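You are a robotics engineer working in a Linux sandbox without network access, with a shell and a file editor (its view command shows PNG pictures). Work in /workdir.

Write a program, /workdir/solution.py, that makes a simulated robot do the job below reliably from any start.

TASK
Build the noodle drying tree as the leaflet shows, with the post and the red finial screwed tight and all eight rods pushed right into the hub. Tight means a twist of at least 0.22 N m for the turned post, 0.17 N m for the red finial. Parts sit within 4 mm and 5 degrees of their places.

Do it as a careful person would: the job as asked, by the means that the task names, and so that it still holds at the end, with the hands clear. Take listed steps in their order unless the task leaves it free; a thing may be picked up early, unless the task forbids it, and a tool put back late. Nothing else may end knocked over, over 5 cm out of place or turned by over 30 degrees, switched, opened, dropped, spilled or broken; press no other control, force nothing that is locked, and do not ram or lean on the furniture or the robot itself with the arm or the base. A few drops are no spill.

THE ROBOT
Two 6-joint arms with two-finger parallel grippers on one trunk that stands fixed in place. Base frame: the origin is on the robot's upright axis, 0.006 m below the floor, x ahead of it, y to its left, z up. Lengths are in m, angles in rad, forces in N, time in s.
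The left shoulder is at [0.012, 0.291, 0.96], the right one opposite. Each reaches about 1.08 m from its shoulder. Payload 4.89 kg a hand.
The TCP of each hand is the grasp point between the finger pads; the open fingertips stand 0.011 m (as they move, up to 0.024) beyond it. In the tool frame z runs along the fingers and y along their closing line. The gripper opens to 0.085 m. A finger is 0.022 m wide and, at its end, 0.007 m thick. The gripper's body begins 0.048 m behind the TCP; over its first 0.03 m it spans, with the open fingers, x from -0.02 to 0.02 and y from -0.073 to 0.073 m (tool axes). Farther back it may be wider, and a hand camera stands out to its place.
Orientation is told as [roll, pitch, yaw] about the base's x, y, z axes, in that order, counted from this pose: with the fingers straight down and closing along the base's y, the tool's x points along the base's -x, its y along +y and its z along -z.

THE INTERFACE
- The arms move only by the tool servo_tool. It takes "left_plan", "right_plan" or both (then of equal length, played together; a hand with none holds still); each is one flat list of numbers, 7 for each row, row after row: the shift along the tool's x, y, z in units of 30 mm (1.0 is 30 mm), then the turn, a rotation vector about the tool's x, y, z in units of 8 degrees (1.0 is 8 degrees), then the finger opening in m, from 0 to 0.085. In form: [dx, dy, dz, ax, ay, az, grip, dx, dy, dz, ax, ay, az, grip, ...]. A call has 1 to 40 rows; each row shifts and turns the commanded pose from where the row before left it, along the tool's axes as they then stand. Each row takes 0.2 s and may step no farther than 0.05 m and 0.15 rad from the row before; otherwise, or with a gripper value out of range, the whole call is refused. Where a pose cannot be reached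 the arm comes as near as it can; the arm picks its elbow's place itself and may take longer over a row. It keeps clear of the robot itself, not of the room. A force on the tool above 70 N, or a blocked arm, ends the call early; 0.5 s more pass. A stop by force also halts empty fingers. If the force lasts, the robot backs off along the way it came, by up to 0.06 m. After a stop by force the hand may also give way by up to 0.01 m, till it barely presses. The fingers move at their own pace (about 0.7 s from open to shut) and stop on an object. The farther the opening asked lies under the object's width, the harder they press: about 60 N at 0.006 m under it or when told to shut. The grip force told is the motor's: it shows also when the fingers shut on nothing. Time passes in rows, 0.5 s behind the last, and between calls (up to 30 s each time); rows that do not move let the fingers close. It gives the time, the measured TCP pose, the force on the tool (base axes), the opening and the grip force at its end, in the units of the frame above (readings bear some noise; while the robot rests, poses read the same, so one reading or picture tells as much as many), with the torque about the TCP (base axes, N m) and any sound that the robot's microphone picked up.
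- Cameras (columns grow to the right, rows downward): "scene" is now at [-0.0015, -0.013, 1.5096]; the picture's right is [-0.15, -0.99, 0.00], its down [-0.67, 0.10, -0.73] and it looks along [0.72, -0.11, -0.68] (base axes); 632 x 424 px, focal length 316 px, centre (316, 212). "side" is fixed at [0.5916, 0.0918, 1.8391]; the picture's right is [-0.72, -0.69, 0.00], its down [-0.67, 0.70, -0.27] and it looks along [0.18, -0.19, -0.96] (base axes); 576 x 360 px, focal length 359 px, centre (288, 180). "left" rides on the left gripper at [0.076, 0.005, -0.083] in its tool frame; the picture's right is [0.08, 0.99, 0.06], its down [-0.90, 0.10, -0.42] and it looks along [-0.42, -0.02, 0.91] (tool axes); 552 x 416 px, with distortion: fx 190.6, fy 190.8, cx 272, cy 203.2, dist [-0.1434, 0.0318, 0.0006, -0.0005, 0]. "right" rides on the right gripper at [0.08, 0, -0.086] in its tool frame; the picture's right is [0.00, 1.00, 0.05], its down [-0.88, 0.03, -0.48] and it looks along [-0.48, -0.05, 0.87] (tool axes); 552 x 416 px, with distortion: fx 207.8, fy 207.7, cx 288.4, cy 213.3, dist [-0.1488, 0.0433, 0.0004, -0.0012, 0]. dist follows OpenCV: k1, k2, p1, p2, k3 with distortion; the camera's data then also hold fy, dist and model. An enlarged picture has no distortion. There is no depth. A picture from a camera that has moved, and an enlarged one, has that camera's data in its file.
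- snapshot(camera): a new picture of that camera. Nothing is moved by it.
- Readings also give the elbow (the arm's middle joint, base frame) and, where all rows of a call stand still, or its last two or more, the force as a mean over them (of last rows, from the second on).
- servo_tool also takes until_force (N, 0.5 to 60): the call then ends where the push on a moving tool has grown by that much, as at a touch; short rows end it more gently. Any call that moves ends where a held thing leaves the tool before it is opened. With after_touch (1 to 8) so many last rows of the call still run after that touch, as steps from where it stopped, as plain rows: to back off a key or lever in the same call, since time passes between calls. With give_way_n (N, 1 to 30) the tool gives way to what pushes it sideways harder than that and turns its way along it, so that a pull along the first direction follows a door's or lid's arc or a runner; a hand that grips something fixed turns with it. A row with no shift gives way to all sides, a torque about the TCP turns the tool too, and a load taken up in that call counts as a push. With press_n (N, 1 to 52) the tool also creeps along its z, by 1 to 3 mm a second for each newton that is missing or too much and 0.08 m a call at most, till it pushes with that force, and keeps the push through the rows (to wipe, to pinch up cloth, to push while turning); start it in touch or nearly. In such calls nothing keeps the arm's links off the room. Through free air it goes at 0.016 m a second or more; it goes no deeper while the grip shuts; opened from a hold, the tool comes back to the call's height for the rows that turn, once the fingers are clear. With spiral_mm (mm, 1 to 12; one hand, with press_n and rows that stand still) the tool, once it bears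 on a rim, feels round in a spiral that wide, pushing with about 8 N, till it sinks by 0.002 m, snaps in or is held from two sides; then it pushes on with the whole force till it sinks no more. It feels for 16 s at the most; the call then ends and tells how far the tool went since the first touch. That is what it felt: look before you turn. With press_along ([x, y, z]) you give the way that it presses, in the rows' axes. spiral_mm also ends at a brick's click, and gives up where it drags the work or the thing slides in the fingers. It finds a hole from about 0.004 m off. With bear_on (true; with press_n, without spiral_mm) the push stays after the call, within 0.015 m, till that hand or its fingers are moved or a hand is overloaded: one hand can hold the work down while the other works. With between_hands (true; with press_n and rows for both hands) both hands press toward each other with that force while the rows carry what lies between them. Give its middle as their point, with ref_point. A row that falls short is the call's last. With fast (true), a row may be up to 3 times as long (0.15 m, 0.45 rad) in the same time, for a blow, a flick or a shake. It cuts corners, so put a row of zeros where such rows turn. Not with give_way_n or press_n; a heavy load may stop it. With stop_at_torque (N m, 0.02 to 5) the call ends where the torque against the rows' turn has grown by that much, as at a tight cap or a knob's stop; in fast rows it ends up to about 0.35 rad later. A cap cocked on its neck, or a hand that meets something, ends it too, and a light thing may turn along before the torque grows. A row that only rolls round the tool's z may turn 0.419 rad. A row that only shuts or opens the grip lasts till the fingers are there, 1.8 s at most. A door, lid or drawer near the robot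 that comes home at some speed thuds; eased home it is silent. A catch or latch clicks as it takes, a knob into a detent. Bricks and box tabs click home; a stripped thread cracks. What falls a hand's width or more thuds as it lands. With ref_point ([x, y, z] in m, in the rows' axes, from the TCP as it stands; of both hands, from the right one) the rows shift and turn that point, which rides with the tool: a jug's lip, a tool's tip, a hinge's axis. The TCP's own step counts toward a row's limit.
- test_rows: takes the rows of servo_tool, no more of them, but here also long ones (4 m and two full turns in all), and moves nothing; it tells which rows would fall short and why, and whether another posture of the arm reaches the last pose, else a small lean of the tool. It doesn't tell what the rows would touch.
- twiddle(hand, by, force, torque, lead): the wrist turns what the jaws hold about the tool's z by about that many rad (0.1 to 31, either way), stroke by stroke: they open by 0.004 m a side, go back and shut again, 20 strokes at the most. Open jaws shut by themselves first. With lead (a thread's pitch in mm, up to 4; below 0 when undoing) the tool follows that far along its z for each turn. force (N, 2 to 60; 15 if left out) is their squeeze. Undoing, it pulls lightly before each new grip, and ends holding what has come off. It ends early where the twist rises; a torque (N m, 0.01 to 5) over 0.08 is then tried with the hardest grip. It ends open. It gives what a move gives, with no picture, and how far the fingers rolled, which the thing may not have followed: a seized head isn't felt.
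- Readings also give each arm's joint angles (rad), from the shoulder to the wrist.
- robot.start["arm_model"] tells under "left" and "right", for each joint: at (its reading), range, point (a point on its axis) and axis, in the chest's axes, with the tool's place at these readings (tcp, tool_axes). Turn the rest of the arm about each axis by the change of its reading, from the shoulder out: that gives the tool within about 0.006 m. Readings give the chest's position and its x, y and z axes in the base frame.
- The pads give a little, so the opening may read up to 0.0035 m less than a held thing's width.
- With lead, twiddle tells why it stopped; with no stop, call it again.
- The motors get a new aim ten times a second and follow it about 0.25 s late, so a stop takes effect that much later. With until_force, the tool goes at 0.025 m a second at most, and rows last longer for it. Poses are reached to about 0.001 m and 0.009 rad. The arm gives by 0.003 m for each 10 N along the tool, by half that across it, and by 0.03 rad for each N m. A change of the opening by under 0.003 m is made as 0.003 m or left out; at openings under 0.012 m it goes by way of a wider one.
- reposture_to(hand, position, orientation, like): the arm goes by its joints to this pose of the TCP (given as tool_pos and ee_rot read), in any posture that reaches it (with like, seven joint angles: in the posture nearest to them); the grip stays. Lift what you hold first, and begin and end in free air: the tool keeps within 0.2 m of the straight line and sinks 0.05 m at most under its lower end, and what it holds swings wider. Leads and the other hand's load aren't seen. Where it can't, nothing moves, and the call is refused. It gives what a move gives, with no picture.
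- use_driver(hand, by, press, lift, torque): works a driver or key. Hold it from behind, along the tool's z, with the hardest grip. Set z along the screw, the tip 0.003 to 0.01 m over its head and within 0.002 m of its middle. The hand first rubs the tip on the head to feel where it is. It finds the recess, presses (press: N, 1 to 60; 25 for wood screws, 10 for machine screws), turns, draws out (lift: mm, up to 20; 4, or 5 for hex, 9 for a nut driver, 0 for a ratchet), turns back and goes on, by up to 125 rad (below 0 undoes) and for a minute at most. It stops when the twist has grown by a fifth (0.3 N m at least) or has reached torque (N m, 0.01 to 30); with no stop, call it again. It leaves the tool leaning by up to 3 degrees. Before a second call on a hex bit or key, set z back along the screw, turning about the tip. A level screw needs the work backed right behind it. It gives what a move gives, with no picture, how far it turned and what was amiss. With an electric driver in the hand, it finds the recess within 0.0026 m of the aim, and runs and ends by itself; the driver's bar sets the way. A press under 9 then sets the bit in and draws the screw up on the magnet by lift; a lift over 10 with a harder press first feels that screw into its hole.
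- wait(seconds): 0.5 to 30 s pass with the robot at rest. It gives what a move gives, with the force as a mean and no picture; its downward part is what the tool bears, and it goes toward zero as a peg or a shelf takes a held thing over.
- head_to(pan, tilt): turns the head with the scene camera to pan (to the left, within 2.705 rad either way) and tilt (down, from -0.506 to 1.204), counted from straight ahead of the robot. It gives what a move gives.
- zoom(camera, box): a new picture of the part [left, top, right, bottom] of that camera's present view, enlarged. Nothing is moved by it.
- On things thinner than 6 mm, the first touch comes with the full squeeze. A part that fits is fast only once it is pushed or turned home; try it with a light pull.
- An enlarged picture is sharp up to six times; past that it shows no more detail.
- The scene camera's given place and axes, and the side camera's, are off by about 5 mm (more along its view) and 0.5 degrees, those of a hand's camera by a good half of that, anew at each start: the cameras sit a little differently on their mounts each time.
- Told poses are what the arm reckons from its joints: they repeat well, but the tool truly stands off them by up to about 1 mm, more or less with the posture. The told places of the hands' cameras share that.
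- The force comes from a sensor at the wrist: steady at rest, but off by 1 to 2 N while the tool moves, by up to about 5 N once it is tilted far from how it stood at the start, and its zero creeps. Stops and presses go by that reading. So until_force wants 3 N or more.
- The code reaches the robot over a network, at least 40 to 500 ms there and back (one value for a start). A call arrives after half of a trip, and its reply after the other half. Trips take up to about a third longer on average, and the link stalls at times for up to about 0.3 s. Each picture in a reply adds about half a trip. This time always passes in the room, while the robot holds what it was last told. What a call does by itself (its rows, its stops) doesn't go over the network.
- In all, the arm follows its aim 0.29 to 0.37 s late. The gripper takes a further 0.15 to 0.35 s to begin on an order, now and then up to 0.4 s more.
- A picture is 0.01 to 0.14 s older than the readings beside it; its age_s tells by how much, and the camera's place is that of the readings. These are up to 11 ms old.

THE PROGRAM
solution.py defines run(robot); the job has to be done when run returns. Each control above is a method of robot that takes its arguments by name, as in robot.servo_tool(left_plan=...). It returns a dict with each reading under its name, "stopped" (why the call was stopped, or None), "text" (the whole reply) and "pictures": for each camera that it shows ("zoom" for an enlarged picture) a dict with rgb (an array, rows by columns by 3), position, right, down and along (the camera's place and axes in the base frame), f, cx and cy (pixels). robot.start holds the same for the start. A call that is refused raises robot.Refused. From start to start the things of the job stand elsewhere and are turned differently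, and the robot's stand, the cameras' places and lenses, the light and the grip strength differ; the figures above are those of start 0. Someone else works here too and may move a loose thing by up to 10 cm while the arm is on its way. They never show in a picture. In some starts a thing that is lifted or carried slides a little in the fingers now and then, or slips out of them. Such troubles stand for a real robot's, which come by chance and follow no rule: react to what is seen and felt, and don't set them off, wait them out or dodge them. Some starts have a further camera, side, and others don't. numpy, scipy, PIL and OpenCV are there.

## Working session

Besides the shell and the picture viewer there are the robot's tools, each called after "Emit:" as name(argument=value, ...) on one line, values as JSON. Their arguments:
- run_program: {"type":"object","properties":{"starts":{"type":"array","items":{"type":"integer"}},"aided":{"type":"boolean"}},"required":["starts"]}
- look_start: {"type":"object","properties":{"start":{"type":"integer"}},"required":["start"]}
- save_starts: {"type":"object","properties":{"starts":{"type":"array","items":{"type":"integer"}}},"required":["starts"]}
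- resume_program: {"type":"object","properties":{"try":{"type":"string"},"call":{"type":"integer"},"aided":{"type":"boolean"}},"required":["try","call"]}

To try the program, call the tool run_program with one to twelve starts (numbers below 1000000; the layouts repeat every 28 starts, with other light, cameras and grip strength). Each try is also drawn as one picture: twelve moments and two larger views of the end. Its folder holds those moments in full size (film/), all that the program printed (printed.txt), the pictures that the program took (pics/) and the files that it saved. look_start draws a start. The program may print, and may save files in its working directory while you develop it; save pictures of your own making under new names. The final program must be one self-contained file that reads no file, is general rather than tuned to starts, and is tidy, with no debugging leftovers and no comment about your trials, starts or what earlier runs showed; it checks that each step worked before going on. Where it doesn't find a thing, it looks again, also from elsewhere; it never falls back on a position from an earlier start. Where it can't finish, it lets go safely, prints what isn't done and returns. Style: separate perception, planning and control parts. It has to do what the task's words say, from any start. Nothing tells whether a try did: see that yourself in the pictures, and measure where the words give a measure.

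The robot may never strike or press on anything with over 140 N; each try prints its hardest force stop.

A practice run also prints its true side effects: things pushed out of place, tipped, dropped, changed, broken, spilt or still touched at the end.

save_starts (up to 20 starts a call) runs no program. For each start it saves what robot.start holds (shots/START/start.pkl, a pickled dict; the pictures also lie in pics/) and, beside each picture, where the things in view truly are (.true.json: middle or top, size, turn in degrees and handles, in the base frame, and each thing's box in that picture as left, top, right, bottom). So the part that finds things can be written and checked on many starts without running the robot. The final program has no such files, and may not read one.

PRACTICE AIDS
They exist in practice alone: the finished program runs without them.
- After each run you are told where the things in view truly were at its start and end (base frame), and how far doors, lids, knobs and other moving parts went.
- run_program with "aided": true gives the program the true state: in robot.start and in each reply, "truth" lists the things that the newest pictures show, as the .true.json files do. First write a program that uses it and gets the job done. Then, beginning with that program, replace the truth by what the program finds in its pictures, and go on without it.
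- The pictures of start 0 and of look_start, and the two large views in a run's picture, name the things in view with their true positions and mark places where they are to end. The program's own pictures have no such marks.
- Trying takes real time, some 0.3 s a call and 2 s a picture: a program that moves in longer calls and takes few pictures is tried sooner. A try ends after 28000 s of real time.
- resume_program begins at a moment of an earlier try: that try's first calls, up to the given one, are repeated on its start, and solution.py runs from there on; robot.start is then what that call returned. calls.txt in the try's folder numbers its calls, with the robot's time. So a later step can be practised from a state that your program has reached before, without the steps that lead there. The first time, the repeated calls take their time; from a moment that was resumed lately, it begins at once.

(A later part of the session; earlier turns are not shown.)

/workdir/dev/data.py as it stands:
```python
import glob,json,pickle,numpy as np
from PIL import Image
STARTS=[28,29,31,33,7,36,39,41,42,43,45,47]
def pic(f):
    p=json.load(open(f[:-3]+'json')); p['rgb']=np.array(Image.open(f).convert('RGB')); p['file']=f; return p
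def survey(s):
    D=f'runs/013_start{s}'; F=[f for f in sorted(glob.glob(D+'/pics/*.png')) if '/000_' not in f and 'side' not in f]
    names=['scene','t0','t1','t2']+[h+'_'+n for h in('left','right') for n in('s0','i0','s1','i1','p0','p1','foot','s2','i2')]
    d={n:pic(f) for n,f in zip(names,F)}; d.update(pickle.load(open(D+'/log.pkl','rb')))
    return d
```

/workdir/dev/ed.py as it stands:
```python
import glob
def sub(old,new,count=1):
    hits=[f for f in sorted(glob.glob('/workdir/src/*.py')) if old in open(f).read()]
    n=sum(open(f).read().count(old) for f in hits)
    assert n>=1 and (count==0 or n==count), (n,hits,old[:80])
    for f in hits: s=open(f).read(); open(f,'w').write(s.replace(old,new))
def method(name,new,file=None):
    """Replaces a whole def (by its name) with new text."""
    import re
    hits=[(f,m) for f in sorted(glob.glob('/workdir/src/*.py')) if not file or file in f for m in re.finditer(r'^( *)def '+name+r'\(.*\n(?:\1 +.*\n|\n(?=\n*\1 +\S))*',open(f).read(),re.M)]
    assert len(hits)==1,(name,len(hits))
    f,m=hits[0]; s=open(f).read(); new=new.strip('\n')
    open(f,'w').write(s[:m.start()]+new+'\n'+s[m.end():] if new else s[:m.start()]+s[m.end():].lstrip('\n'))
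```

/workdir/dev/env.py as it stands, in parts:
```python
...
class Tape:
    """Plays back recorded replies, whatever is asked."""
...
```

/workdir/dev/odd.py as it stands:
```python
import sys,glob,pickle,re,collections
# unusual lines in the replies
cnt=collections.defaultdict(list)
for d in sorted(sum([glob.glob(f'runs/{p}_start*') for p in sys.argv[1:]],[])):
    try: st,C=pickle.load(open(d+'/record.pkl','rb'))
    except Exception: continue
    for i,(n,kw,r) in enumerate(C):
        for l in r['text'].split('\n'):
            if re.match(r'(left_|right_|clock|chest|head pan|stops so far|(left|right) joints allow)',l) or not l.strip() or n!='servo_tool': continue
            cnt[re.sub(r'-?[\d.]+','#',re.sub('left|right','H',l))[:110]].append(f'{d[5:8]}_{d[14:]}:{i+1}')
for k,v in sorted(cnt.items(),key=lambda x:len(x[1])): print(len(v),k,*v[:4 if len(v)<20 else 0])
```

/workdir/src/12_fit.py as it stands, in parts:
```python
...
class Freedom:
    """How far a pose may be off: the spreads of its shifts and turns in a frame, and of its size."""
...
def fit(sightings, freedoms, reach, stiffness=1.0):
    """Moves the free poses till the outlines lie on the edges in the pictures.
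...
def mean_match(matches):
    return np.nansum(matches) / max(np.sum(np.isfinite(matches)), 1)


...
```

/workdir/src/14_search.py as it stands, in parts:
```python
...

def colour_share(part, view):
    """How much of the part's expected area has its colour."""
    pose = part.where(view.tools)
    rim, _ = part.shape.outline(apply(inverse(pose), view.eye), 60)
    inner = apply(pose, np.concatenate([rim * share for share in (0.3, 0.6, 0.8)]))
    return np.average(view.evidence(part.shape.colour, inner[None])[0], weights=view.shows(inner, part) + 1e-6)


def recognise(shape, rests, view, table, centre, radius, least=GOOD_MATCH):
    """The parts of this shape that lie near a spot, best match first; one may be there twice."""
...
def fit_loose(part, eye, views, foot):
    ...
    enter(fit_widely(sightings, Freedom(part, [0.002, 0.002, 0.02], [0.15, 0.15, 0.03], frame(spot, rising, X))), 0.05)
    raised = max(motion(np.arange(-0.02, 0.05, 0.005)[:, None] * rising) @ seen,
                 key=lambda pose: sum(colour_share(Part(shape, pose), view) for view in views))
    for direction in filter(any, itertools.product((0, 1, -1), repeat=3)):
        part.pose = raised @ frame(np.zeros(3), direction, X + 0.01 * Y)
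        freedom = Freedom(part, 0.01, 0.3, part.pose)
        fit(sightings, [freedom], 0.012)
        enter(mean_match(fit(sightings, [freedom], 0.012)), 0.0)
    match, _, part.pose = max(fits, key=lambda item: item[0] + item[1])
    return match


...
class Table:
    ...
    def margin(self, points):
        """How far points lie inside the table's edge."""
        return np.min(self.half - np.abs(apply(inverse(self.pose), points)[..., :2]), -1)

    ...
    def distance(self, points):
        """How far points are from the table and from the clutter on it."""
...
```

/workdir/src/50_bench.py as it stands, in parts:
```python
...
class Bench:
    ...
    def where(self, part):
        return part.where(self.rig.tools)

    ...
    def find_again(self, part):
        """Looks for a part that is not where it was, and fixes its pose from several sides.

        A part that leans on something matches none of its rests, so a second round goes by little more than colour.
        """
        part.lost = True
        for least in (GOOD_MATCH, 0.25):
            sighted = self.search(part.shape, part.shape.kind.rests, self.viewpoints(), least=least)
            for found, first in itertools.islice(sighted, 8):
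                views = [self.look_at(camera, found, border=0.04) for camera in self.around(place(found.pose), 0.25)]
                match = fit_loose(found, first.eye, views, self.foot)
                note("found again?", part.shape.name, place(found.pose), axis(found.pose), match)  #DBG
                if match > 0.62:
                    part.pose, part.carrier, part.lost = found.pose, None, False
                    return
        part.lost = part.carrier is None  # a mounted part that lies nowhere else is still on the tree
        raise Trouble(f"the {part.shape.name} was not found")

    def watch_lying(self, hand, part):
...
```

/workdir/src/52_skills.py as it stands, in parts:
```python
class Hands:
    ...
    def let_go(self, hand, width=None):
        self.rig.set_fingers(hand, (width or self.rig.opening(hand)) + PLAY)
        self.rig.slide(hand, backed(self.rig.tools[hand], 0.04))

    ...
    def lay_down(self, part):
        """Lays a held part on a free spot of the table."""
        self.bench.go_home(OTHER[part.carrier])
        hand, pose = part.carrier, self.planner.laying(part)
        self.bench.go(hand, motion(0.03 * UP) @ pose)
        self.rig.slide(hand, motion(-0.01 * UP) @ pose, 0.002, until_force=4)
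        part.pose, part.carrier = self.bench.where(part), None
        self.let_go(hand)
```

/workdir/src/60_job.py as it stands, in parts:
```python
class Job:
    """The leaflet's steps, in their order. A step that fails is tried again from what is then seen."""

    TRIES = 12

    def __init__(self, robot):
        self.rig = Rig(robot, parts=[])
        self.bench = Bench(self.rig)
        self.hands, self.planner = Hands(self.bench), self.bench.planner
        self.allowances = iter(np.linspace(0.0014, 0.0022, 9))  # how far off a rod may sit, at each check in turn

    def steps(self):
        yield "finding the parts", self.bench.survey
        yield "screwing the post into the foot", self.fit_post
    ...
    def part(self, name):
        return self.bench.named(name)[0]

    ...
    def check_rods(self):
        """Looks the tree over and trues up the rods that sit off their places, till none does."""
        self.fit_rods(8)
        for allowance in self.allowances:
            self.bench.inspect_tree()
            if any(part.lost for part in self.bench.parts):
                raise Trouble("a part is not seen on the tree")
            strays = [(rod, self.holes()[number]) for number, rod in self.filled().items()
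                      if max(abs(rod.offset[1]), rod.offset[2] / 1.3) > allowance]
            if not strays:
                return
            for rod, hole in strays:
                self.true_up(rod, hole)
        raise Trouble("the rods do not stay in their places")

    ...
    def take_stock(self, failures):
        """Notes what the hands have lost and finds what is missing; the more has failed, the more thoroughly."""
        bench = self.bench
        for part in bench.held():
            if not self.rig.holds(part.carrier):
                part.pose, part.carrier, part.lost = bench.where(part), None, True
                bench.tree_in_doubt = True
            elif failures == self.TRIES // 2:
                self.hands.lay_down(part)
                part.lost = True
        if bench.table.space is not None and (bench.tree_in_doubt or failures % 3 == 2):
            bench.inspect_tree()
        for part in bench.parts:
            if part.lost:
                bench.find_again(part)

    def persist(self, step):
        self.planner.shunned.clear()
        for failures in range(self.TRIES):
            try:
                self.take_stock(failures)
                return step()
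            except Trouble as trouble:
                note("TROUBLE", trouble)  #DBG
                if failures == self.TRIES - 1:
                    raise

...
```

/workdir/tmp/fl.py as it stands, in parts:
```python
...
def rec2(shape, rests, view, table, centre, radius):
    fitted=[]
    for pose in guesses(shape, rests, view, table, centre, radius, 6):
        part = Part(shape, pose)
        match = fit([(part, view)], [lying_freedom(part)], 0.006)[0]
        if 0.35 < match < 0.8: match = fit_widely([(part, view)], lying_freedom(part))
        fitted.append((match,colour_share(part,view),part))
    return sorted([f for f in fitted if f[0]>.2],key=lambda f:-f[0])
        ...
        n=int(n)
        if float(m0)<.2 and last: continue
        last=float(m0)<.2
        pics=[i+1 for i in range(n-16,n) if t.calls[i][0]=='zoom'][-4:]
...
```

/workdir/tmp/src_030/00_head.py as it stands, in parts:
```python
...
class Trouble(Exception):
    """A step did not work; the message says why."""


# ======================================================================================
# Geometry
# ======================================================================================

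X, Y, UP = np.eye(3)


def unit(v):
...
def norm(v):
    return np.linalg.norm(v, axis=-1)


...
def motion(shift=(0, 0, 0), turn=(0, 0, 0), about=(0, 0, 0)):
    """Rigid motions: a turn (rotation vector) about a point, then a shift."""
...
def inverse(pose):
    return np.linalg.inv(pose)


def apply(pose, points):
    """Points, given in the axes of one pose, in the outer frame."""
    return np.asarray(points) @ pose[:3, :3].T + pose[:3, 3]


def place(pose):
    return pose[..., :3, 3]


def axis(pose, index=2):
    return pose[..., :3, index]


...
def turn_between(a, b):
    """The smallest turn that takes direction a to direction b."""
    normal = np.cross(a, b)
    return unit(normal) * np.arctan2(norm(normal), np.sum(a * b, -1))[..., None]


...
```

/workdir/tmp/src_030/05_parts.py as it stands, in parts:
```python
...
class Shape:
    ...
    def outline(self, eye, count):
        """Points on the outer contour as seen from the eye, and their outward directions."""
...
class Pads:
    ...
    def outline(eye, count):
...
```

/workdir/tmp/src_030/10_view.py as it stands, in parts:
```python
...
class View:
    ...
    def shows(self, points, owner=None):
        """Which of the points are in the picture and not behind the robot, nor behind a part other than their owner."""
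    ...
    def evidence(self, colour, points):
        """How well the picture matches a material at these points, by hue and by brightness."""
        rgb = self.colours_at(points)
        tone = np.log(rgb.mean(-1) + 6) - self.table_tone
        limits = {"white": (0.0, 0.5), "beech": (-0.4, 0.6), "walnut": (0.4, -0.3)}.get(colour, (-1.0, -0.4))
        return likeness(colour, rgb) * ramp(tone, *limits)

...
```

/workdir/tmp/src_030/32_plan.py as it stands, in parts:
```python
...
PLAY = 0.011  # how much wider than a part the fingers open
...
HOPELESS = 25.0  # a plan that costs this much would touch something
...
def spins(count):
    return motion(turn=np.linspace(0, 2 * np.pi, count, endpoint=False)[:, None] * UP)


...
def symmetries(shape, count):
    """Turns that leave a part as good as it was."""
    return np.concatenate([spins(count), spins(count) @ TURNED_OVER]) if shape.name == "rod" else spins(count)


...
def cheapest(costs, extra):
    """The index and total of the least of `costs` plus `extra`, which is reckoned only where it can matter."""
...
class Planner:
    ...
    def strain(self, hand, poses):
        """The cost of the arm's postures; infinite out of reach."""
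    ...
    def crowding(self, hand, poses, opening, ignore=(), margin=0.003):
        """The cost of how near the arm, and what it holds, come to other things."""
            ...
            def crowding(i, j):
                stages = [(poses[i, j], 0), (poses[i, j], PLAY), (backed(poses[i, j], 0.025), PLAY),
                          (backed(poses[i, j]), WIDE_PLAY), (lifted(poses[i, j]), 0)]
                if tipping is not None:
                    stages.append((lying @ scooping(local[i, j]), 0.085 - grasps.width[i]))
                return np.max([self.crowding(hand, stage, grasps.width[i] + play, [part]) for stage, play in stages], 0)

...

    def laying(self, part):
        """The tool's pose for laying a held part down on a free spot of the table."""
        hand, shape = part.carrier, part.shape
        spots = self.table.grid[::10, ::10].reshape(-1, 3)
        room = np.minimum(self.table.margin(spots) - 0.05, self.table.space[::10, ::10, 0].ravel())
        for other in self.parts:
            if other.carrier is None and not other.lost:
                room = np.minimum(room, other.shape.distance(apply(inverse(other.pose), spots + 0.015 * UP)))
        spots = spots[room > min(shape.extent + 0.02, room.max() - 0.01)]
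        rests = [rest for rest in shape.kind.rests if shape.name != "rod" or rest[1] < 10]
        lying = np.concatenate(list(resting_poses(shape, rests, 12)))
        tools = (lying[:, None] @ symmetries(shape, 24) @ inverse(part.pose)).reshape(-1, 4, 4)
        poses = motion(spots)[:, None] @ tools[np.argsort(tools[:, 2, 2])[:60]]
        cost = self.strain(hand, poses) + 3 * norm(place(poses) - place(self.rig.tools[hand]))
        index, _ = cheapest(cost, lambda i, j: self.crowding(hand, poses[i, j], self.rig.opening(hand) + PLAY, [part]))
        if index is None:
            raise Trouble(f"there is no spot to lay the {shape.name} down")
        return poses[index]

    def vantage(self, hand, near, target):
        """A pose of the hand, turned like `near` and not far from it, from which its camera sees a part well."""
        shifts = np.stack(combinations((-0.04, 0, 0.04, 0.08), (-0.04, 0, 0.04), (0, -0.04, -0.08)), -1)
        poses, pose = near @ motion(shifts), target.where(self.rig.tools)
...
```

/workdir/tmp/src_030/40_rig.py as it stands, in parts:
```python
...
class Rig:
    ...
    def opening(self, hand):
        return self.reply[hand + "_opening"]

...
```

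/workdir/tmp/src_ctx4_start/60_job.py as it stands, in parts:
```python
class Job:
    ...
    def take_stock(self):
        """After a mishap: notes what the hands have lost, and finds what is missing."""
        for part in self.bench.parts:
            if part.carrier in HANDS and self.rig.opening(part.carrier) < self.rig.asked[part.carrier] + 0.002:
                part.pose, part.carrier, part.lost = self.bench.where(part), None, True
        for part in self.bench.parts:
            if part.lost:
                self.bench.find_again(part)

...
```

Emit:
run_program(starts=[119,120,121,122,123,125], aided=true)

```text
start 119: the program ran to its end; ended at 1454 s after 634 calls; force stops 0; side effects: none; picture: runs/034_start119/film.png
truly, at the start (base frame, m): marble foot middle [0.735, 0.192, 0.747], turned -83.0 degrees; eight-sided hub middle [0.9, -0.022, 0.754], turned 36.0 degrees; drying rod middle [0.731, 0.472, 0.756], turned 54.0 degrees; drying rod middle [0.707, 0.439, 0.756], turned 54.0 degrees; drying rod middle [0.68, 0.401, 0.756], turned 54.0 degrees; drying rod middle [0.656, 0.368, 0.756], turned 54.0 degrees; drying rod middle [0.731, -0.122, 0.756], turned -86.0 degrees; drying rod middle [0.733, -0.166, 0.756], turned 94.0 degrees; drying rod middle [0.736, -0.209, 0.756], turned 94.0 degrees; drying rod middle [0.739, -0.253, 0.756], turned -86.0 degrees; turned post middle [0.911, 0.479, 0.751], turned 110.0 degrees; red finial middle [0.745, 0.062, 0.747], turned 67.0 degrees; rod rest middle [0.734, -0.186, 0.745], turned -86.0 degrees; rod rest middle [0.694, 0.42, 0.745], turned -126.0 degrees; post block middle [0.864, 0.394, 0.744], turned -22.0 degrees; chick peas tin middle [0.545, 0.605, 0.786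], turned 25.0 degrees
truly, at the end (base frame, m): marble foot middle [0.733, 0.191, 0.747], turned -84.0 degrees; eight-sided hub middle [0.734, 0.191, 0.937], turned -4.0 degrees; drying rod middle [0.666, 0.269, 0.926], turned 40.0 degrees; drying rod middle [0.656, 0.124, 0.927], turned 154.0 degrees; drying rod middle [0.837, 0.183, 0.926], turned -96.0 degrees; drying rod middle [0.631, 0.198, 0.926], turned -94.0 degrees; drying rod middle [0.741, 0.294, 0.926], turned 176.0 degrees; drying rod middle [0.811, 0.259, 0.926], turned 132.0 degrees; drying rod middle [0.8, 0.112, 0.926], turned 39.0 degrees; drying rod middle [0.726, 0.088, 0.926], turned 175.0 degrees; turned post middle [0.733, 0.191, 0.86], turned 172.0 degrees; red finial middle [0.733, 0.191, 0.974], turned -103.0 degrees
The noodle drying tree is built.
calls 634 cpu 147 MB 385

start 120: the program ran to its end; ended at 5171 s after 1719 calls; force stops 0; side effects: tree rod7 on the floor; picture: runs/034_start120/film.png
truly, at the start (base frame, m): marble foot middle [0.864, 0.052, 0.75], turned -84.0 degrees; eight-sided hub middle [1.045, -0.028, 0.758], turned -123.0 degrees; drying rod middle [0.82, 0.466, 0.76], turned 52.0 degrees; drying rod middle [0.792, 0.43, 0.76], turned 52.0 degrees; drying rod middle [0.763, 0.393, 0.76], turned 52.0 degrees; drying rod middle [0.736, 0.358, 0.76], turned 52.0 degrees; drying rod middle [0.936, -0.232, 0.76], turned 74.0 degrees; drying rod middle [0.923, -0.276, 0.76], turned 74.0 degrees; drying rod middle [0.911, -0.319, 0.76], turned 74.0 degrees; drying rod middle [0.898, -0.365, 0.76], turned 74.0 degrees; turned post middle [1.071, 0.251, 0.754], turned -91.0 degrees; red finial middle [0.961, -0.092, 0.75],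 turned 168.0 degrees; tonic water can middle [0.779, -0.523, 0.792], turned -152.0 degrees; rod rest middle [0.778, 0.412, 0.748], turned -128.0 degrees; rod rest middle [0.917, -0.298, 0.748], turned -106.0 degrees; post block middle [0.972, 0.26, 0.747], turned -80.0 degrees
truly, at the end (base frame, m): marble foot middle [0.864, 0.052, 0.75], turned -84.0 degrees; eight-sided hub middle [0.865, 0.052, 0.953], turned 33.0 degrees; drying rod middle [0.758, 0.077, 0.941], turned 77.0 degrees; drying rod middle [0.774, -0.01, 0.941], turned -55.0 degrees; drying rod middle [0.839, -0.055, 0.941], turned -13.0 degrees; drying rod middle [0.805, 0.144, 0.941], turned 33.0 degrees; drying rod middle [0.89, 0.158, 0.94], turned 166.0 degrees; drying rod middle [0.959, 0.109, 0.941], turned 121.0 degrees; drying rod middle [0.972, 0.026, 0.941], turned 76.0 degrees; drying rod middle [0.565, 0.11, 0.001], turned 103.0 degrees; turned post middle [0.864, 0.052, 0.871], turned 12.0 degrees; red finial middle [0.864, 0.052, 0.992], turned -173.0 degrees
Stopped because the rod was not found. Not done: checking the rods.
calls 1719 cpu 1338 MB 683

start 121: the program ran to its end; ended at 1417 s after 649 calls; force stops 0; side effects: none; picture: runs/034_start121/film.png
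truly, at the start (base frame, m): marble foot middle [0.698, 0.028, 0.763], turned -74.0 degrees; eight-sided hub middle [0.884, -0.1, 0.77], turned 15.0 degrees; drying rod middle [0.756, 0.484, 0.772], turned 84.0 degrees; drying rod middle [0.751, 0.438, 0.772], turned 84.0 degrees; drying rod middle [0.746, 0.392, 0.772], turned 84.0 degrees; drying rod middle [0.741, 0.346, 0.772], turned 84.0 degrees; drying rod middle [0.859, -0.216, 0.772], turned 63.0 degrees; drying rod middle [0.838, -0.257, 0.772], turned 63.0 degrees; drying rod middle [0.818, -0.299, 0.772], turned 63.0 degrees; drying rod middle [0.797, -0.34, 0.772], turned 63.0 degrees; turned post middle [0.947, 0.219, 0.767], turned -86.0 degrees; red finial middle [0.765, -0.138, 0.763], turned 95.0 degrees; rod rest middle [0.828, -0.277, 0.76], turned -117.0 degrees; rod rest middle [0.749, 0.417, 0.76], turned -96.0 degrees
truly, at the end (base frame, m): marble foot middle [0.698, 0.028, 0.763], turned -74.0 degrees; eight-sided hub middle [0.698, 0.027, 0.965], turned -7.0 degrees; drying rod middle [0.785, 0.094, 0.953], turned -52.0 degrees; drying rod middle [0.63, 0.114, 0.953], turned -142.0 degrees; drying rod middle [0.711, 0.136, 0.953], turned 173.0 degrees; drying rod middle [0.611, -0.04, 0.953], turned -52.0 degrees; drying rod middle [0.683, -0.081, 0.953], turned 172.0 degrees; drying rod middle [0.765, -0.059, 0.953], turned 38.0 degrees; drying rod middle [0.807, 0.014, 0.953], turned 83.0 degrees; drying rod middle [0.589, 0.041, 0.953], turned -96.0 degrees; turned post middle [0.698, 0.028, 0.883], turned 50.0 degrees; red finial middle [0.698, 0.028, 1.004], turned 14.0 degrees
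The noodle drying tree is built.
calls 649 cpu 142 MB 416

start 122: the program ran to its end; ended at 1528 s after 718 calls; force stops 0; side effects: none; picture: runs/034_start122/film.png
truly, at the start (base frame, m): marble foot middle [0.738, 0.077, 0.75], turned -173.0 degrees; eight-sided hub middle [0.906, -0.092, 0.757], turned -5.0 degrees; drying rod middle [0.924, 0.387, 0.758], turned 49.0 degrees; drying rod middle [0.897, 0.357, 0.758], turned 49.0 degrees; drying rod middle [0.869, 0.325, 0.758], turned 49.0 degrees; drying rod middle [0.839, 0.291, 0.758], turned 49.0 degrees; drying rod middle [0.79, -0.23, 0.758], turned 84.0 degrees; drying rod middle [0.785, -0.275, 0.758], turned 84.0 degrees; drying rod middle [0.781, -0.315, 0.758], turned 84.0 degrees; drying rod middle [0.788, -0.341, 0.758], turned 84.0 degrees; turned post middle [0.985, 0.055, 0.754], turned 14.0 degrees; red finial middle [0.782, -0.127, 0.75], turned 8.0 degrees; rod rest middle [0.783, -0.295, 0.747], turned -96.0 degrees; plum tomatoes tin middle [0.859, -0.508, 0.789], turned -17.0 degrees
truly, at the end (base frame, m): marble foot middle [0.738, 0.076, 0.75], turned -174.0 degrees; eight-sided hub middle [0.737, 0.076, 0.936], turned -43.0 degrees; drying rod middle [0.663, 0.145, 0.925], turned -132.0 degrees; drying rod middle [0.806, 0.15, 0.925], turned 136.0 degrees; drying rod middle [0.732, 0.177, 0.925], turned 3.0 degrees; drying rod middle [0.838, 0.08, 0.925], turned 92.0 degrees; drying rod middle [0.813, 0.009, 0.925], turned 48.0 degrees; drying rod middle [0.74, -0.025, 0.925], turned 2.0 degrees; drying rod middle [0.636, 0.072, 0.925], turned -89.0 degrees; drying rod middle [0.668, 0.002, 0.926], turned -43.0 degrees; turned post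 middle [0.738, 0.076, 0.861], turned -96.0 degrees; red finial middle [0.738, 0.076, 0.972], turned 155.0 degrees
The noodle drying tree is built.
calls 718 cpu 119 MB 388

start 123: the program ran to its end; ended at 1513 s after 708 calls; force stops 0; side effects: none; picture: runs/034_start123/film.png
truly, at the start (base frame, m): marble foot middle [0.914, -0.233, 0.761], turned -115.0 degrees; eight-sided hub middle [0.945, -0.395, 0.769], turned -59.0 degrees; drying rod middle [0.922, 0.204, 0.77], turned 74.0 degrees; drying rod middle [0.91, 0.161, 0.77], turned 74.0 degrees; drying rod middle [0.898, 0.121, 0.77], turned 74.0 degrees; drying rod middle [0.885, 0.076, 0.77], turned 74.0 degrees; drying rod middle [0.77, -0.524, 0.77], turned 65.0 degrees; drying rod middle [0.752, -0.564, 0.77], turned 65.0 degrees; drying rod middle [0.733, -0.605, 0.77], turned 65.0 degrees; drying rod middle [0.715, -0.645, 0.77], turned -115.0 degrees; turned post middle [1.05, -0.083, 0.765], turned 80.0 degrees; red finial middle [0.736, -0.24, 0.761], turned -90.0 degrees; tonic water can middle [0.599, -0.432, 0.804], turned -39.0 degrees; rod rest middle [0.743, -0.583, 0.759], turned -115.0 degrees
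truly, at the end (base frame, m): marble foot middle [0.914, -0.233, 0.761], turned -115.0 degrees; eight-sided hub middle [0.914, -0.234, 0.956], turned -88.0 degrees; drying rod middle [0.842, -0.311, 0.945], turned 134.0 degrees; drying rod middle [0.919, -0.339, 0.945], turned 3.0 degrees; drying rod middle [0.809, -0.239, 0.944], turned -85.0 degrees; drying rod middle [0.91, -0.129, 0.945], turned 3.0 degrees; drying rod middle [0.985, -0.156, 0.944], turned 136.0 degrees; drying rod middle [1.02, -0.229, 0.944], turned 93.0 degrees; drying rod middle [0.992, -0.305, 0.944], turned 48.0 degrees; drying rod middle [0.837, -0.162, 0.944], turned 47.0 degrees; turned post middle [0.914, -0.233, 0.877], turned 14.0 degrees; red finial middle [0.914, -0.233, 0.993], turned -15.0 degrees; tonic water can middle [0.599, -0.432, 0.804], turned -39.0 degrees
The noodle drying tree is built.
calls 708 cpu 134 MB 389

start 125: the program ran to its end; ended at 1653 s after 702 calls; force stops 0; side effects: none; picture: runs/034_start125/film.png
truly, at the start (base frame, m): marble foot middle [0.859, 0.288, 0.762], turned 114.0 degrees; eight-sided hub middle [0.947, 0.044, 0.77], turned -151.0 degrees; drying rod middle [0.753, 0.708, 0.772], turned 68.0 degrees; drying rod middle [0.736, 0.666, 0.772], turned 68.0 degrees; drying rod middle [0.718, 0.624, 0.772], turned 68.0 degrees; drying rod middle [0.702, 0.584, 0.772], turned 68.0 degrees; drying rod middle [0.728, 0.03, 0.772], turned 93.0 degrees; drying rod middle [0.73, -0.015, 0.772], turned 93.0 degrees; drying rod middle [0.732, -0.058, 0.772], turned 93.0 degrees; drying rod middle [0.735, -0.106, 0.772], turned -87.0 degrees; turned post middle [0.885, 0.433, 0.766], turned -152.0 degrees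; red finial middle [0.818, 0.134, 0.762], turned -43.0 degrees; table salt box middle [0.654, 0.171, 0.807], turned 41.0 degrees; rod rest middle [0.731, -0.037, 0.76], turned -87.0 degrees; bottle gift box middle [0.866, -0.259, 0.878], turned 149.0 degrees; rod rest middle [0.727, 0.646, 0.76], turned -112.0 degrees
truly, at the end (base frame, m): marble foot middle [0.844, 0.299, 0.762], turned 125.0 degrees; eight-sided hub middle [0.844, 0.299, 0.961], turned -9.0 degrees; drying rod middle [0.756, 0.237, 0.949], turned 125.0 degrees; drying rod middle [0.828, 0.193, 0.949], turned 171.0 degrees; drying rod middle [0.908, 0.213, 0.949], turned -143.0 degrees; drying rod middle [0.781, 0.387, 0.95], turned -146.0 degrees; drying rod middle [0.861, 0.406, 0.949], turned 171.0 degrees; drying rod middle [0.738, 0.317, 0.949], turned -91.0 degrees; drying rod middle [0.932, 0.364, 0.949], turned 127.0 degrees; drying rod middle [0.951, 0.283, 0.949], turned -98.0 degrees; turned post middle [0.844, 0.299, 0.881], turned -84.0 degrees; red finial middle [0.844, 0.299, 0.999], turned -126.0 degrees
The noodle drying tree is built.
calls 702 cpu 180 MB 418
```

```bash
cd /workdir && for s in 119 120 121 122 123 125; do echo == $s; grep -E "CHAOS|TROUBLE|CRASH|found again" runs/034_start$s/log.txt | grep -v "TROUBLE laid" | sed 's/found again?/f/; s/CHAOS//; s/TROUBLE/T/' | cut -c1-100 | head -22; done; python3 dev/odd.py 034 | cut -c1-200 | head -30
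```

```text
== 119
[65] T the right hand was stopped on its way: stopped in row 20 (right hand): the arm was blocked (f
[65]  foot [0.055 0.025 0.   ]
[80] T the tree is not where it was
[178]  laid hub [ 0.912 -0.035  0.754] [-0.    -0.001  1.   ]
[188] f hub [ 0.912 -0.035  0.754] [0.002 0.001 1.   ] 0.9563
[219]  laid finial [0.753 0.044 0.746] [-0.001 -0.     1.   ]
[229] f finial [0.752 0.045 0.747] [-0.002  0.001  1.   ] 0.9301
[237] T the finial is not seen in the right hand
[257] f finial [0.756 0.041 0.747] [-0.001  0.001  1.   ] 0.9342
[373]  laid rod [0.872 0.564 0.743] [-0.258  0.966 -0.001]
[384] f rod [0.874 0.563 0.737] [ 0.254 -0.967  0.003] 0.7577
[555]  pulled
[566] T a part is not seen on the tree
[575] f rod [0.628 0.083 0.755] [0.741 0.637 0.211] 0.9102
== 120
[61] T there is no spot to lay the post down
[61]  foot [-0.051  0.047  0.   ]
[64] T the tree is not where it was
[192]  laid hub [ 1.065 -0.168  0.758] [0.003 0.001 1.   ]
[202] f hub [ 1.064 -0.17   0.758] [0.    0.005 1.   ] 0.969
[233]  laid finial [ 0.944 -0.087  0.75 ] [0.002 0.003 1.   ]
[243] f finial [ 0.944 -0.089  0.751] [0.001 0.    1.   ] 0.9477
[432]  laid rod [0.944 0.552 0.749] [1.    0.006 0.005]
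[442] f rod [0.943 0.551 0.74 ] [1.    0.005 0.002] 0.6845
[577]  pulled
[641] T a part is not seen on the tree
[650] f rod [0.934 0.044 0.772] [1.    0.027 0.003] 0.3087
[657] f rod [0.924 0.047 0.772] [ 0.232  0.973 -0.   ] 0.3029
[667] f rod [0.934 0.044 0.772] [1.    0.026 0.003] 0.3231
[674] f rod [0.915 0.039 0.791] [ 0.232  0.973 -0.   ] 0.3073
[682] f rod [0.961 0.048 0.74 ] [ 0.228  0.974 -0.   ] 0.3333
[689] f rod [0.924 0.047 0.772] [ 0.232  0.973 -0.001] 0.3029
[696] f rod [0.935 0.047 0.791] [0.232 0.973 0.   ] 0.329
[704] f rod [0.924 0.047 0.772] [ 0.232  0.973 -0.001] 0.3043
[713] f rod [0.96  0.051 0.74 ] [ 0.228  0.974 -0.   ] 0.3333
[720] f rod [0.934 0.044 0.772] [1.    0.026 0.002] 0.2908
[729] f rod [0.934 0.044 0.772] [1.    0.026 0.004] 0.3228
== 121
[55]  laid post [0.973 0.576 0.766] [-0.499 -0.866 -0.018]
[65] f post [0.968 0.58  0.767] [-0.49  -0.872 -0.016] 0.693
[72]  foot [ 0.005 -0.095  0.   ]
[75] T the tree is not where it was
[167] T the hub is not where it was
[177] f hub [ 0.931 -0.122  0.771] [ 0.001 -0.002  1.   ] 0.9581
[188]  laid hub [ 0.932 -0.144  0.771] [-0.003 -0.002  1.   ]
[206] f hub [ 0.932 -0.144  0.771] [ 0.001 -0.002  1.   ] 0.9483
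[237]  laid finial [ 0.773 -0.104  0.764] [ 0.001 -0.002  1.   ]
[247] f finial [ 0.774 -0.104  0.763] [-0.001  0.002  1.   ] 0.8587
[377]  laid rod [0.932 0.577 0.76 ] [0.254 0.967 0.001]
[387] f rod [0.933 0.577 0.755] [-0.252 -0.968 -0.001] 0.7268
[559]  pulled
[570] T a part is not seen on the tree
[579] f rod [0.772 0.019 0.785] [ 1.     0.004 -0.   ] 0.3539
[587] f rod [0.75  0.019 0.804] [ 1.     0.004 -0.001] 0.2319
[595] f rod [0.81  0.109 0.774] [ 0.741  0.624 -0.248] 0.8187
== 122
[66]  laid post [ 1.031 -0.385  0.755] [-0.497  0.867 -0.013]
[76] f post [ 1.034 -0.383  0.754] [-0.499  0.866 -0.016] 0.6212
[83]  foot [-0.05   0.033  0.   ]
[86] T the tree is not where it was
[190]  laid hub [ 0.912 -0.105  0.757] [ 0.004 -0.002  1.   ]
[200] f hub [ 0.911 -0.104  0.756] [ 0.002 -0.003  1.   ] 0.8418
[231]  laid finial [ 0.793 -0.144  0.75 ] [-0.001  0.001  1.   ]
[241] f finial [ 0.792 -0.143  0.75 ] [-0.    -0.001  1.   ] 0.7421
[362]  laid rod [0.992 0.496 0.745] [-1.    -0.002 -0.001]
[372] f rod [0.991 0.497 0.742] [1.    0.003 0.002] 0.6635
[524] T the rod did not go in
[553]  pulled
[640] T a part is not seen on the tree
[649] f rod [0.838 0.177 0.758] [ 0.717  0.662 -0.219] 0.7969
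== 123
[61] T there is no spot to lay the post down
[61]  foot [-0.011  0.078  0.   ]
[64] T the tree is not where it was
[171]  laid hub [ 0.944 -0.405  0.768] [-0.    -0.001  1.   ]
[181] f hub [ 0.945 -0.405  0.769] [ 0.    -0.001  1.   ] 0.985
[212]  laid finial [ 0.744 -0.243  0.761] [0.002 0.001 1.   ]
[222] f finial [ 0.745 -0.243  0.761] [-0.    -0.001  1.   ] 0.96
[386]  laid rod [ 0.944 -0.685  0.756] [-0.966  0.258  0.003]
[401] f rod [ 0.986 -0.239  0.783] [-0.979  0.205  0.   ] 0.3552
[409] f rod [ 0.99  -0.24   0.783] [-0.979  0.205 -0.   ] 0.3295
[416] f rod [ 0.996 -0.241  0.801] [-0.979  0.205 -0.   ] 0.3272
[424] f rod [ 0.945 -0.684  0.753] [-0.967  0.255 -0.002] 0.7942
[464] T the rod has moved
[466] T the rod has moved
[620]  pulled
[631] T a part is not seen on the tree
[640] f rod [ 0.911 -0.081  0.769] [ 0.002  0.975 -0.221] 0.8833
== 125
[70]  laid post [0.945 0.787 0.769] [-0.865  0.502 -0.012]
[80] f post [0.947 0.787 0.766] [-0.865  0.501 -0.014] 0.9353
[87]  foot [-0.076 -0.008  0.   ]
[90] T the tree is not where it was
[199]  laid hub [0.705 0.388 0.793] [-1.    -0.001 -0.001]
[209] f hub [0.705 0.388 0.792] [-1.     0.001  0.006] 0.8229
[240]  laid finial [0.705 0.269 0.764] [-0.379  0.664  0.645]
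[251] f finial [0.704 0.267 0.764] [-0.455  0.612  0.647] 0.821
[347]  laid rod [0.943 0.668 0.758] [0.965 0.263 0.002]
[357] f rod [0.943 0.668 0.753] [0.965 0.262 0.   ] 0.971
[524]  pulled
[535] T a part is not seen on the tree
[544] f rod [0.991 0.225 0.771] [-0.751  0.621  0.222] 0.8904
[567] T the left hand was stopped on its way: stopped in row 4 (left hand): the force on the tool ch
1 the H forearm leant on something, up to # N 034_119:65
1 stopped in row # (H hand): the arm was blocked (forearm on something outside); the commanded pose is now the m 034_119:65
1 stopped in row # (H hand): the held thing H the tool; the commanded pose is now the measured one 034_119:235
1 the H tool went since the first touch: [#, #, #] 034_121:264
1 stopped in row # (H hand): it sank and bears again, or is held from two sides; the commanded pose is now the m 034_121:264
3 heard: thud 034_120:576 034_121:558 034_125:523
12 stopped in row # (H hand): the torque grew by the amount asked; the commanded pose is now the measured one 034_119:133 034_119:328 034_120:156 034_120:393
247 stopped in row # (H hand): the force on the tool changed by as much as was asked; the commanded pose now lies 
430 hardest press of base, trunk or arm so far: # N
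```

```bash
cd /workdir && python3 - <<'EOF'
import sys,re; sys.path.insert(0,'dev')
from env import *
t=Tape('034_start119'); print([l for l in t.calls[64][2]['text'].split('\n') if 'leant' in l or 'hardest' in l])
t=Tape('034_start125'); last=None
for i,(n,kw,r) in enumerate(t.calls):
    f=[(x['centre'],x['yaw']) for x in r.get('truth') or [] if 'foot' in x['name']]
    if f and (last is None or norm(np.array(f[0][0])-last)>.0025): print(i+1,f); last=np.array(f[0][0])
EOF
dev/lg 034_start125 544 590 150; dev/lg 034_start123 458 470 150;  dev/lg 034_start122 514 540 110 | grep -E "push|lean|joint|TROU"
```

```text
['the right forearm leant on something, up to 78 N', 'hardest press of base, trunk or arm so far: 77 N']
1 [([0.859, 0.288, 0.762], 114.0)]
568 [([0.844, 0.293, 0.767], 124.0)]
569 [([0.844, 0.299, 0.762], 125.0)]
[544] found again? rod [0.991 0.225 0.771] [-0.751  0.621  0.222] 0.8904
[544] rod costs [62.6]
[544] turn costs [51.5 62.6 61.5 63.6 45.  58.3]
[544] turn 2.356 left 1.794
[546] tree [0.9 nan nan 1. ] [-0.861 -0.495  0.08 ]
[548] reach left [-0.512 -0.702  0.08 ] [0.492 0.349 0.08 ] None
[549] closed -0.000407 36.6 [-0.6  0.1  1.4]
[551] hub turned 2.356 [0.7 1.5 2.6]
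[553] push [-1.289  0.242 -1.229] [-2.6 -0.9  2.4] True
[554] push [-1.186  0.148 -1.204] [-2.2 -1.2  1.5] True
[557] take rod left cost 38.72 at [-0.006 -0.011  0.031] [ 0.304  0.527 -0.793] tool [ 0.196 -0.903 -0.382]
[557] route left (0 31 4 1) [ 0.  10.7  4. ] 267
[561] lying rod 0.9792 [-1.127  0.17   0.602]
[563] reach left [-0.87   0.201  0.879] [-1.064 -1.224 -0.72 ] None
[564] closed -6.967e-06 34.7 [-1.   0.   2.1]
[566] held rod 0.9958 [ 0.243 -0.022  0.242] [-0.001 -0.003 -0.001]
[566] mounting cost 5.993 [ 0.197 -0.767 -0.611]
[566] route left (0 4 5 1) [36.6 31.   0. ] 317
[567] TROUBLE the left hand was stopped on its way: stopped in row 4 (left hand): the force on the tool changed by as much as was asked; the commanded
[567] route left (0 12 4 33 1) [22.2  0.3 12.9  0. ] 213
[577] inspect [0.975 0.848 0.95  0.984] [0.846 0.3   0.761]
[577] offsets -0.0/-0.1 -0.0/-0.1 -0.1/-0.0 -1.0/1.2 -1.4/0.9 2.4/2.3 -2.7/2.5 3.2/8.0 1.1/1.4 -1.5/1.8
[577] mounting cost 5.993 [ 0.466 -0.64  -0.611]
[579] tree [1.    0.949 0.944] [-0.3 -2.   1.7]
[580] held rod 0.9917 [-0.323  0.02   0.449] [ 0.002 -0.001  0.002]
[583] joint [0.946 0.956 0.746 0.976] [ 0.195 -0.544  0.02 ] [-0.367 -0.184  0.152] [-0.003 -0.001  0.004]
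[585] push [0.204 0.022 0.372] [-1.4  1.2  2. ] True
[586] push [0.403 0.006 0.372] [-1.9  1.4  1.3] True
[458] push [ 0.693 -0.279 -0.032] [ 0.5 -1.7 -0.1] True
[459] push [ 0.594 -0.289 -0.032] [ 0.6 -1.7  0.1] True
[462] ===== pushing rod 3 in 991.6
[462] rod costs [2.2 1.8]
[462] take rod right cost 1.8 at [-0.015  0.     0.   ] [ 1.  0. -0.] tool [-0.  0. -1.]
[464] lying rod 0.6677 [-13.2   2.7   0. ]
[464] TROUBLE the rod has moved
[464] rod costs [2.2 1.8]
[464] take rod right cost 1.812 at [-0.015 -0.001  0.   ] [ 0.996  0.087 -0.   ] tool [-0.036 -0.079 -0.996]
[466] lying rod 1 [-9.9  4.7 -0. ]
[466] TROUBLE the rod has moved
[515] push [ 0.1  0.4 22.9] [ 3.   1.7 -2. ] True
[516] push [ 0.2  0.2 23. ] [ 2.7  1.6 -2. ] True
[517] lean -3.734 [-0.002 -0.016 -0.4  ]
[520] push [-0.1  0.  13.3] [ 1.9  1.1 -1.6] True
[521] push [ 0.   0.3 13. ] [ 2.8  1.7 -2.1] True
[522] lean -3.178 [-0.051 -0.388  0.   ]
[524] TROUBLE the rod did not go in
[530] joint [0.616 0.978 0.974 0.976] [0.17  0.963 0.105] [-0.02  -0.08  -0.173] [ 0.006 -0.005 -0.009]
[534] joint [0.68  0.993 1.    0.96 ] [ 0.35   0.426 -0.384] [ 0.024 -0.075  0.096] [ 0.002 -0.002 -0.006]
[538] joint [0.666 0.982 0.986 0.96 ] [ 0.218  0.976 -0.024] [-0.069  0.244  0.015] [ 0.004 -0.003 -0.003]
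[540] push [ 0.193 -0.727 -0.072] [-1.3  0.2 -0.7] True
```

```bash
cd /workdir && cat > tmp/e.py <<'EOF'
import sys; sys.path.insert(0,'dev')
from ed import *
method('laying','''
    def laying(self, part):
        """The tool's pose for laying a held part on a free spot of the table, as flat as the grip allows."""
        hand, shape = part.carrier, part.shape
        spots = self.table.grid[::10, ::10].reshape(-1, 3)
        room = np.minimum(self.table.margin(spots) - 0.05, self.table.space[::10, ::10, 0].ravel())
        for other in self.parts:
            if other.carrier is None and not other.lost:
                room = np.minimum(room, other.shape.distance(apply(inverse(other.pose), spots + 0.015 * UP)))
        spots = spots[room > min(shape.extent + 0.02, 0.6 * room.max())]
        flats = motion(turn=np.radians(shape.kind.rests[0][0]) * Y) @ symmetries(shape, 24) @ inverse(part.pose)
        flat = flats[flats[:, 2, 2].argmin()]
        tips = np.outer((0, 0.25, 0.5, 0.75), turn_between(axis(flat), -UP))
        tools = [motion(-apply(tool @ part.pose, shape.mesh)[..., 2].min() * UP) @ tool
                 for tool in motion(turn=tips) @ flat]
        poses = motion(spots)[:, None, None] @ spins(12)[:, None] @ tools
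        cost = self.strain(hand, poses) + 3 * norm(place(poses) - place(self.rig.tools[hand])) + 8 * norm(tips)
        index, total = cheapest(cost, lambda *at: self.crowding(hand, poses[at], self.rig.opening(hand) + PLAY, [part]))
        if total > HOPELESS:
            raise Trouble(f"there is no spot to lay the {shape.name} down")
        return poses[index]
''')
sub('''        part.pose, part.carrier = self.bench.where(part), None
        self.let_go(hand)
''','''        part.pose, part.carrier, part.lost = self.bench.where(part), None, True
        self.let_go(hand)
''')
sub('''            elif failures == self.TRIES // 2:
                self.hands.lay_down(part)
                part.lost = True
''','''            elif failures == Trouble.tries // 2:
                self.hands.lay_down(part)
''')
sub('''    """A step did not work; the message says why."""
''','''    """A step did not work; the message says why."""

    tries = 12  # how often such a step is tried in all


class Impasse(Trouble):
    """A trouble that trying again is unlikely to mend."""

    tries = 4
''')
sub('''    TRIES = 12

''','')
sub('for failures in range(self.TRIES):','for failures in itertools.count():')
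sub('if failures == self.TRIES - 1:','if failures + 1 >= trouble.tries:')
sub('''        part.lost = part.carrier is None  # a mounted part that lies nowhere else is still on the tree
        raise Trouble(f"the {part.shape.name} was not found")
''','''        part.lost = part.carrier is None  # a mounted part that lies nowhere else may still be on the tree
        raise Impasse(f"the {part.shape.name} was not found")
''')
sub('raise Trouble("the rods do not stay in their places")','raise Impasse("the rods do not stay in their places")')
method('colour_share','''
def colour_share(part, view):
    """How much of the part's expected area has its colour; what is hidden counts half against it."""
    pose = part.where(view.tools)
    rim, _ = part.shape.outline(apply(inverse(pose), view.eye), 60)
    inner = apply(pose, np.concatenate([rim * share for share in (0.3, 0.6, 0.8)]))
    shown = view.shows(inner, part)
    return np.average(view.evidence(part.shape.colour, inner[None])[0] * shown, weights=1 + shown)
''')
sub('''    match, _, part.pose = max(fits, key=lambda item: item[0] + item[1])
    return match
''','''    match, _, part.pose = max(fits, key=lambda item: item[0] + item[1])
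    return match and mean_match(fit(sightings, [Freedom(view, 0.001, 0, view.pose) for view in views], 0.003))
''')
EOF
python3 tmp/e.py && grep -n TRIES src/*.py; sed -i 's/if float(m0)<.2 and last: continue/if float(m0)<.4 and last: continue/; s/last=float(m0)<.2/last=float(m0)<.4/' tmp/fl.py;  (python3 tmp/fl.py 034_start120 034_start121 030_start92 > tmp/o1 2>&1 &  python3 tmp/fl.py 034_start122 034_start123 030_start94 030_start97 > tmp/o2 2>&1; wait); cat tmp/o1 tmp/o2 | sed 's/| old//; s/first//'
```

```text
120 202 hub  0.98 1.00  [ 0. -0. -0.] [0.   0.01 1.  ] 0.97 0.96 6
120 243 finial  0.99 0.93  [-0.  0.  1.] [0. 0. 1.] 0.97 0.94 5
120 442 rod  1.00 0.63  [ 0.  0. -1.] [-1.   -0.01 -0.  ] 0.97 0.68 7
120 650 rod  0.98 0.05  [ -38.   18. -169.] [1.   0.03 0.  ] 0.32 0.30 10
120 1074 rod  0.87 0.06  [ -37.   19. -169.] [ 0.23  0.97 -0.  ] 0.27 0.50 9
120 1081 rod  0.95 0.05  [ -48.   21. -169.] [0.23 0.97 0.  ] 0.27 0.27 9
120 1257 rod  0.98 0.06  [  20.   53. -134.] [0.16 0.75 0.64] 0.53 0.49 9
120 1264 rod  0.98 0.06  [ -38.   18. -169.] [1.   0.03 0.  ] 0.29 0.28 9
120 1393 rod  0.98 0.05  [ -11.   23. -200.] [ 0.23  0.97 -0.  ] 0.3 0.50 9
120 1400 rod  0.87 0.06  [ -56.   18. -150.] [ 0.23  0.97 -0.  ] 0.28 0.30 9
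120 1545 rod  0.98 0.06  [  20.   52. -135.] [-0.16 -0.75 -0.64] 0.49 0.54 9
120 1552 rod  0.98 0.05  [ -38.   18. -169.] [1.   0.03 0.  ] 0.28 0.30 10
120 1682 rod  0.87 0.06  [ -36.   19. -169.] [0.23 0.97 0.  ] 0.27 0.50 9
120 1689 rod  0.98 0.05  [ -40.   22. -169.] [0.23 0.97 0.  ] 0.3 0.33 8
121 65 post  0.95 0.96  [2. 1. 1.] [-0.49 -0.87 -0.02] 0.98 0.69 5
121 177 hub  0.92 0.77  [2. 0. 1.] [ 0. -0.  1.] 0.97 0.95 6
121 206 hub  0.90 0.78  [ 1. -0.  1.] [ 0. -0.  1.] 0.97 0.94 7
121 247 finial  0.96 1.00  [2. 0. 0.] [-0.  0.  1.] 0.95 0.85 6
121 387 rod  1.00 0.97  [2. 0. 2.] [0.25 0.97 0.  ] 1.0 0.72 7
121 579 rod  0.98 0.76  [ 2.  1. -1.] [ 0.74  0.62 -0.25] 0.99 0.35 9
034_start121 595 rod none
t92 214 hub  0.85 0.76  [-1.  1. -1.] [ 0. -0.  1.] 0.91 0.77 8
t92 241 hub  0.87 0.78  [  0.   0. -19.] [-0.01 -0.01 -1.  ] 0.96 0.81 9
t92 314 hub  0.90 0.25  [-149. -400.  -20.] [-0. -0.  1.] 0.11 0.13 7
122 76 post  0.93 0.71  [-1. -1.  1.] [-0.5   0.87 -0.02] 0.95 0.62 5
122 200 hub  0.89 0.99  [-1. -0. -1.] [ 0. -0.  1.] 0.95 0.84 6
122 241 finial  0.98 0.98  [-0. -0. -0.] [-0. -0.  1.] 0.97 0.74 6
122 372 rod  1.00 0.69  [-1.  1.  1.] [-1. -0. -0.] 0.96 0.66 7
122 649 rod  0.99 0.69  [ 0. -0.  0.] [ 0.72  0.66 -0.22] 0.96 0.79 8
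123 181 hub  0.97 0.96  [ 1. -1. -0.] [ 0. -0.  1.] 0.98 0.98 5
123 222 finial  0.98 0.99  [ 1. -1.  0.] [-0. -0.  1.] 0.96 0.96 5
123 401 rod  1.00 0.01  [ 110. -317.   31.] [-0.98  0.21  0.  ] 0.35 0.35 7
123 424 rod  1.00 0.66  [ 1. -0.  1.] [-0.97  0.25 -0.  ] 1.0 0.79 7
123 640 rod  1.00 0.79  [ 1. -0. -1.] [ 0.    0.98 -0.22] 0.94 0.88 6
t94 83 post  0.74 0.92  [-1.  0.  2.] [ 0.91 -0.4  -0.09] 0.96 0.64 5
t94 208 hub  0.91 0.92  [-0.  0.  2.] [0. 0. 1.] 0.96 0.77 6
t94 235 hub  0.99 0.93  [-0. -1.  2.] [-0.  0.  1.] 0.99 0.88 6
t97 71 post  0.97 0.70  [-3. -0.  2.] [ 0.11 -0.99 -0.01] 0.88 0.65 5
t97 182 hub  0.88 0.98  [-2.  0.  1.] [0. 0. 1.] 0.96 0.70 7
```

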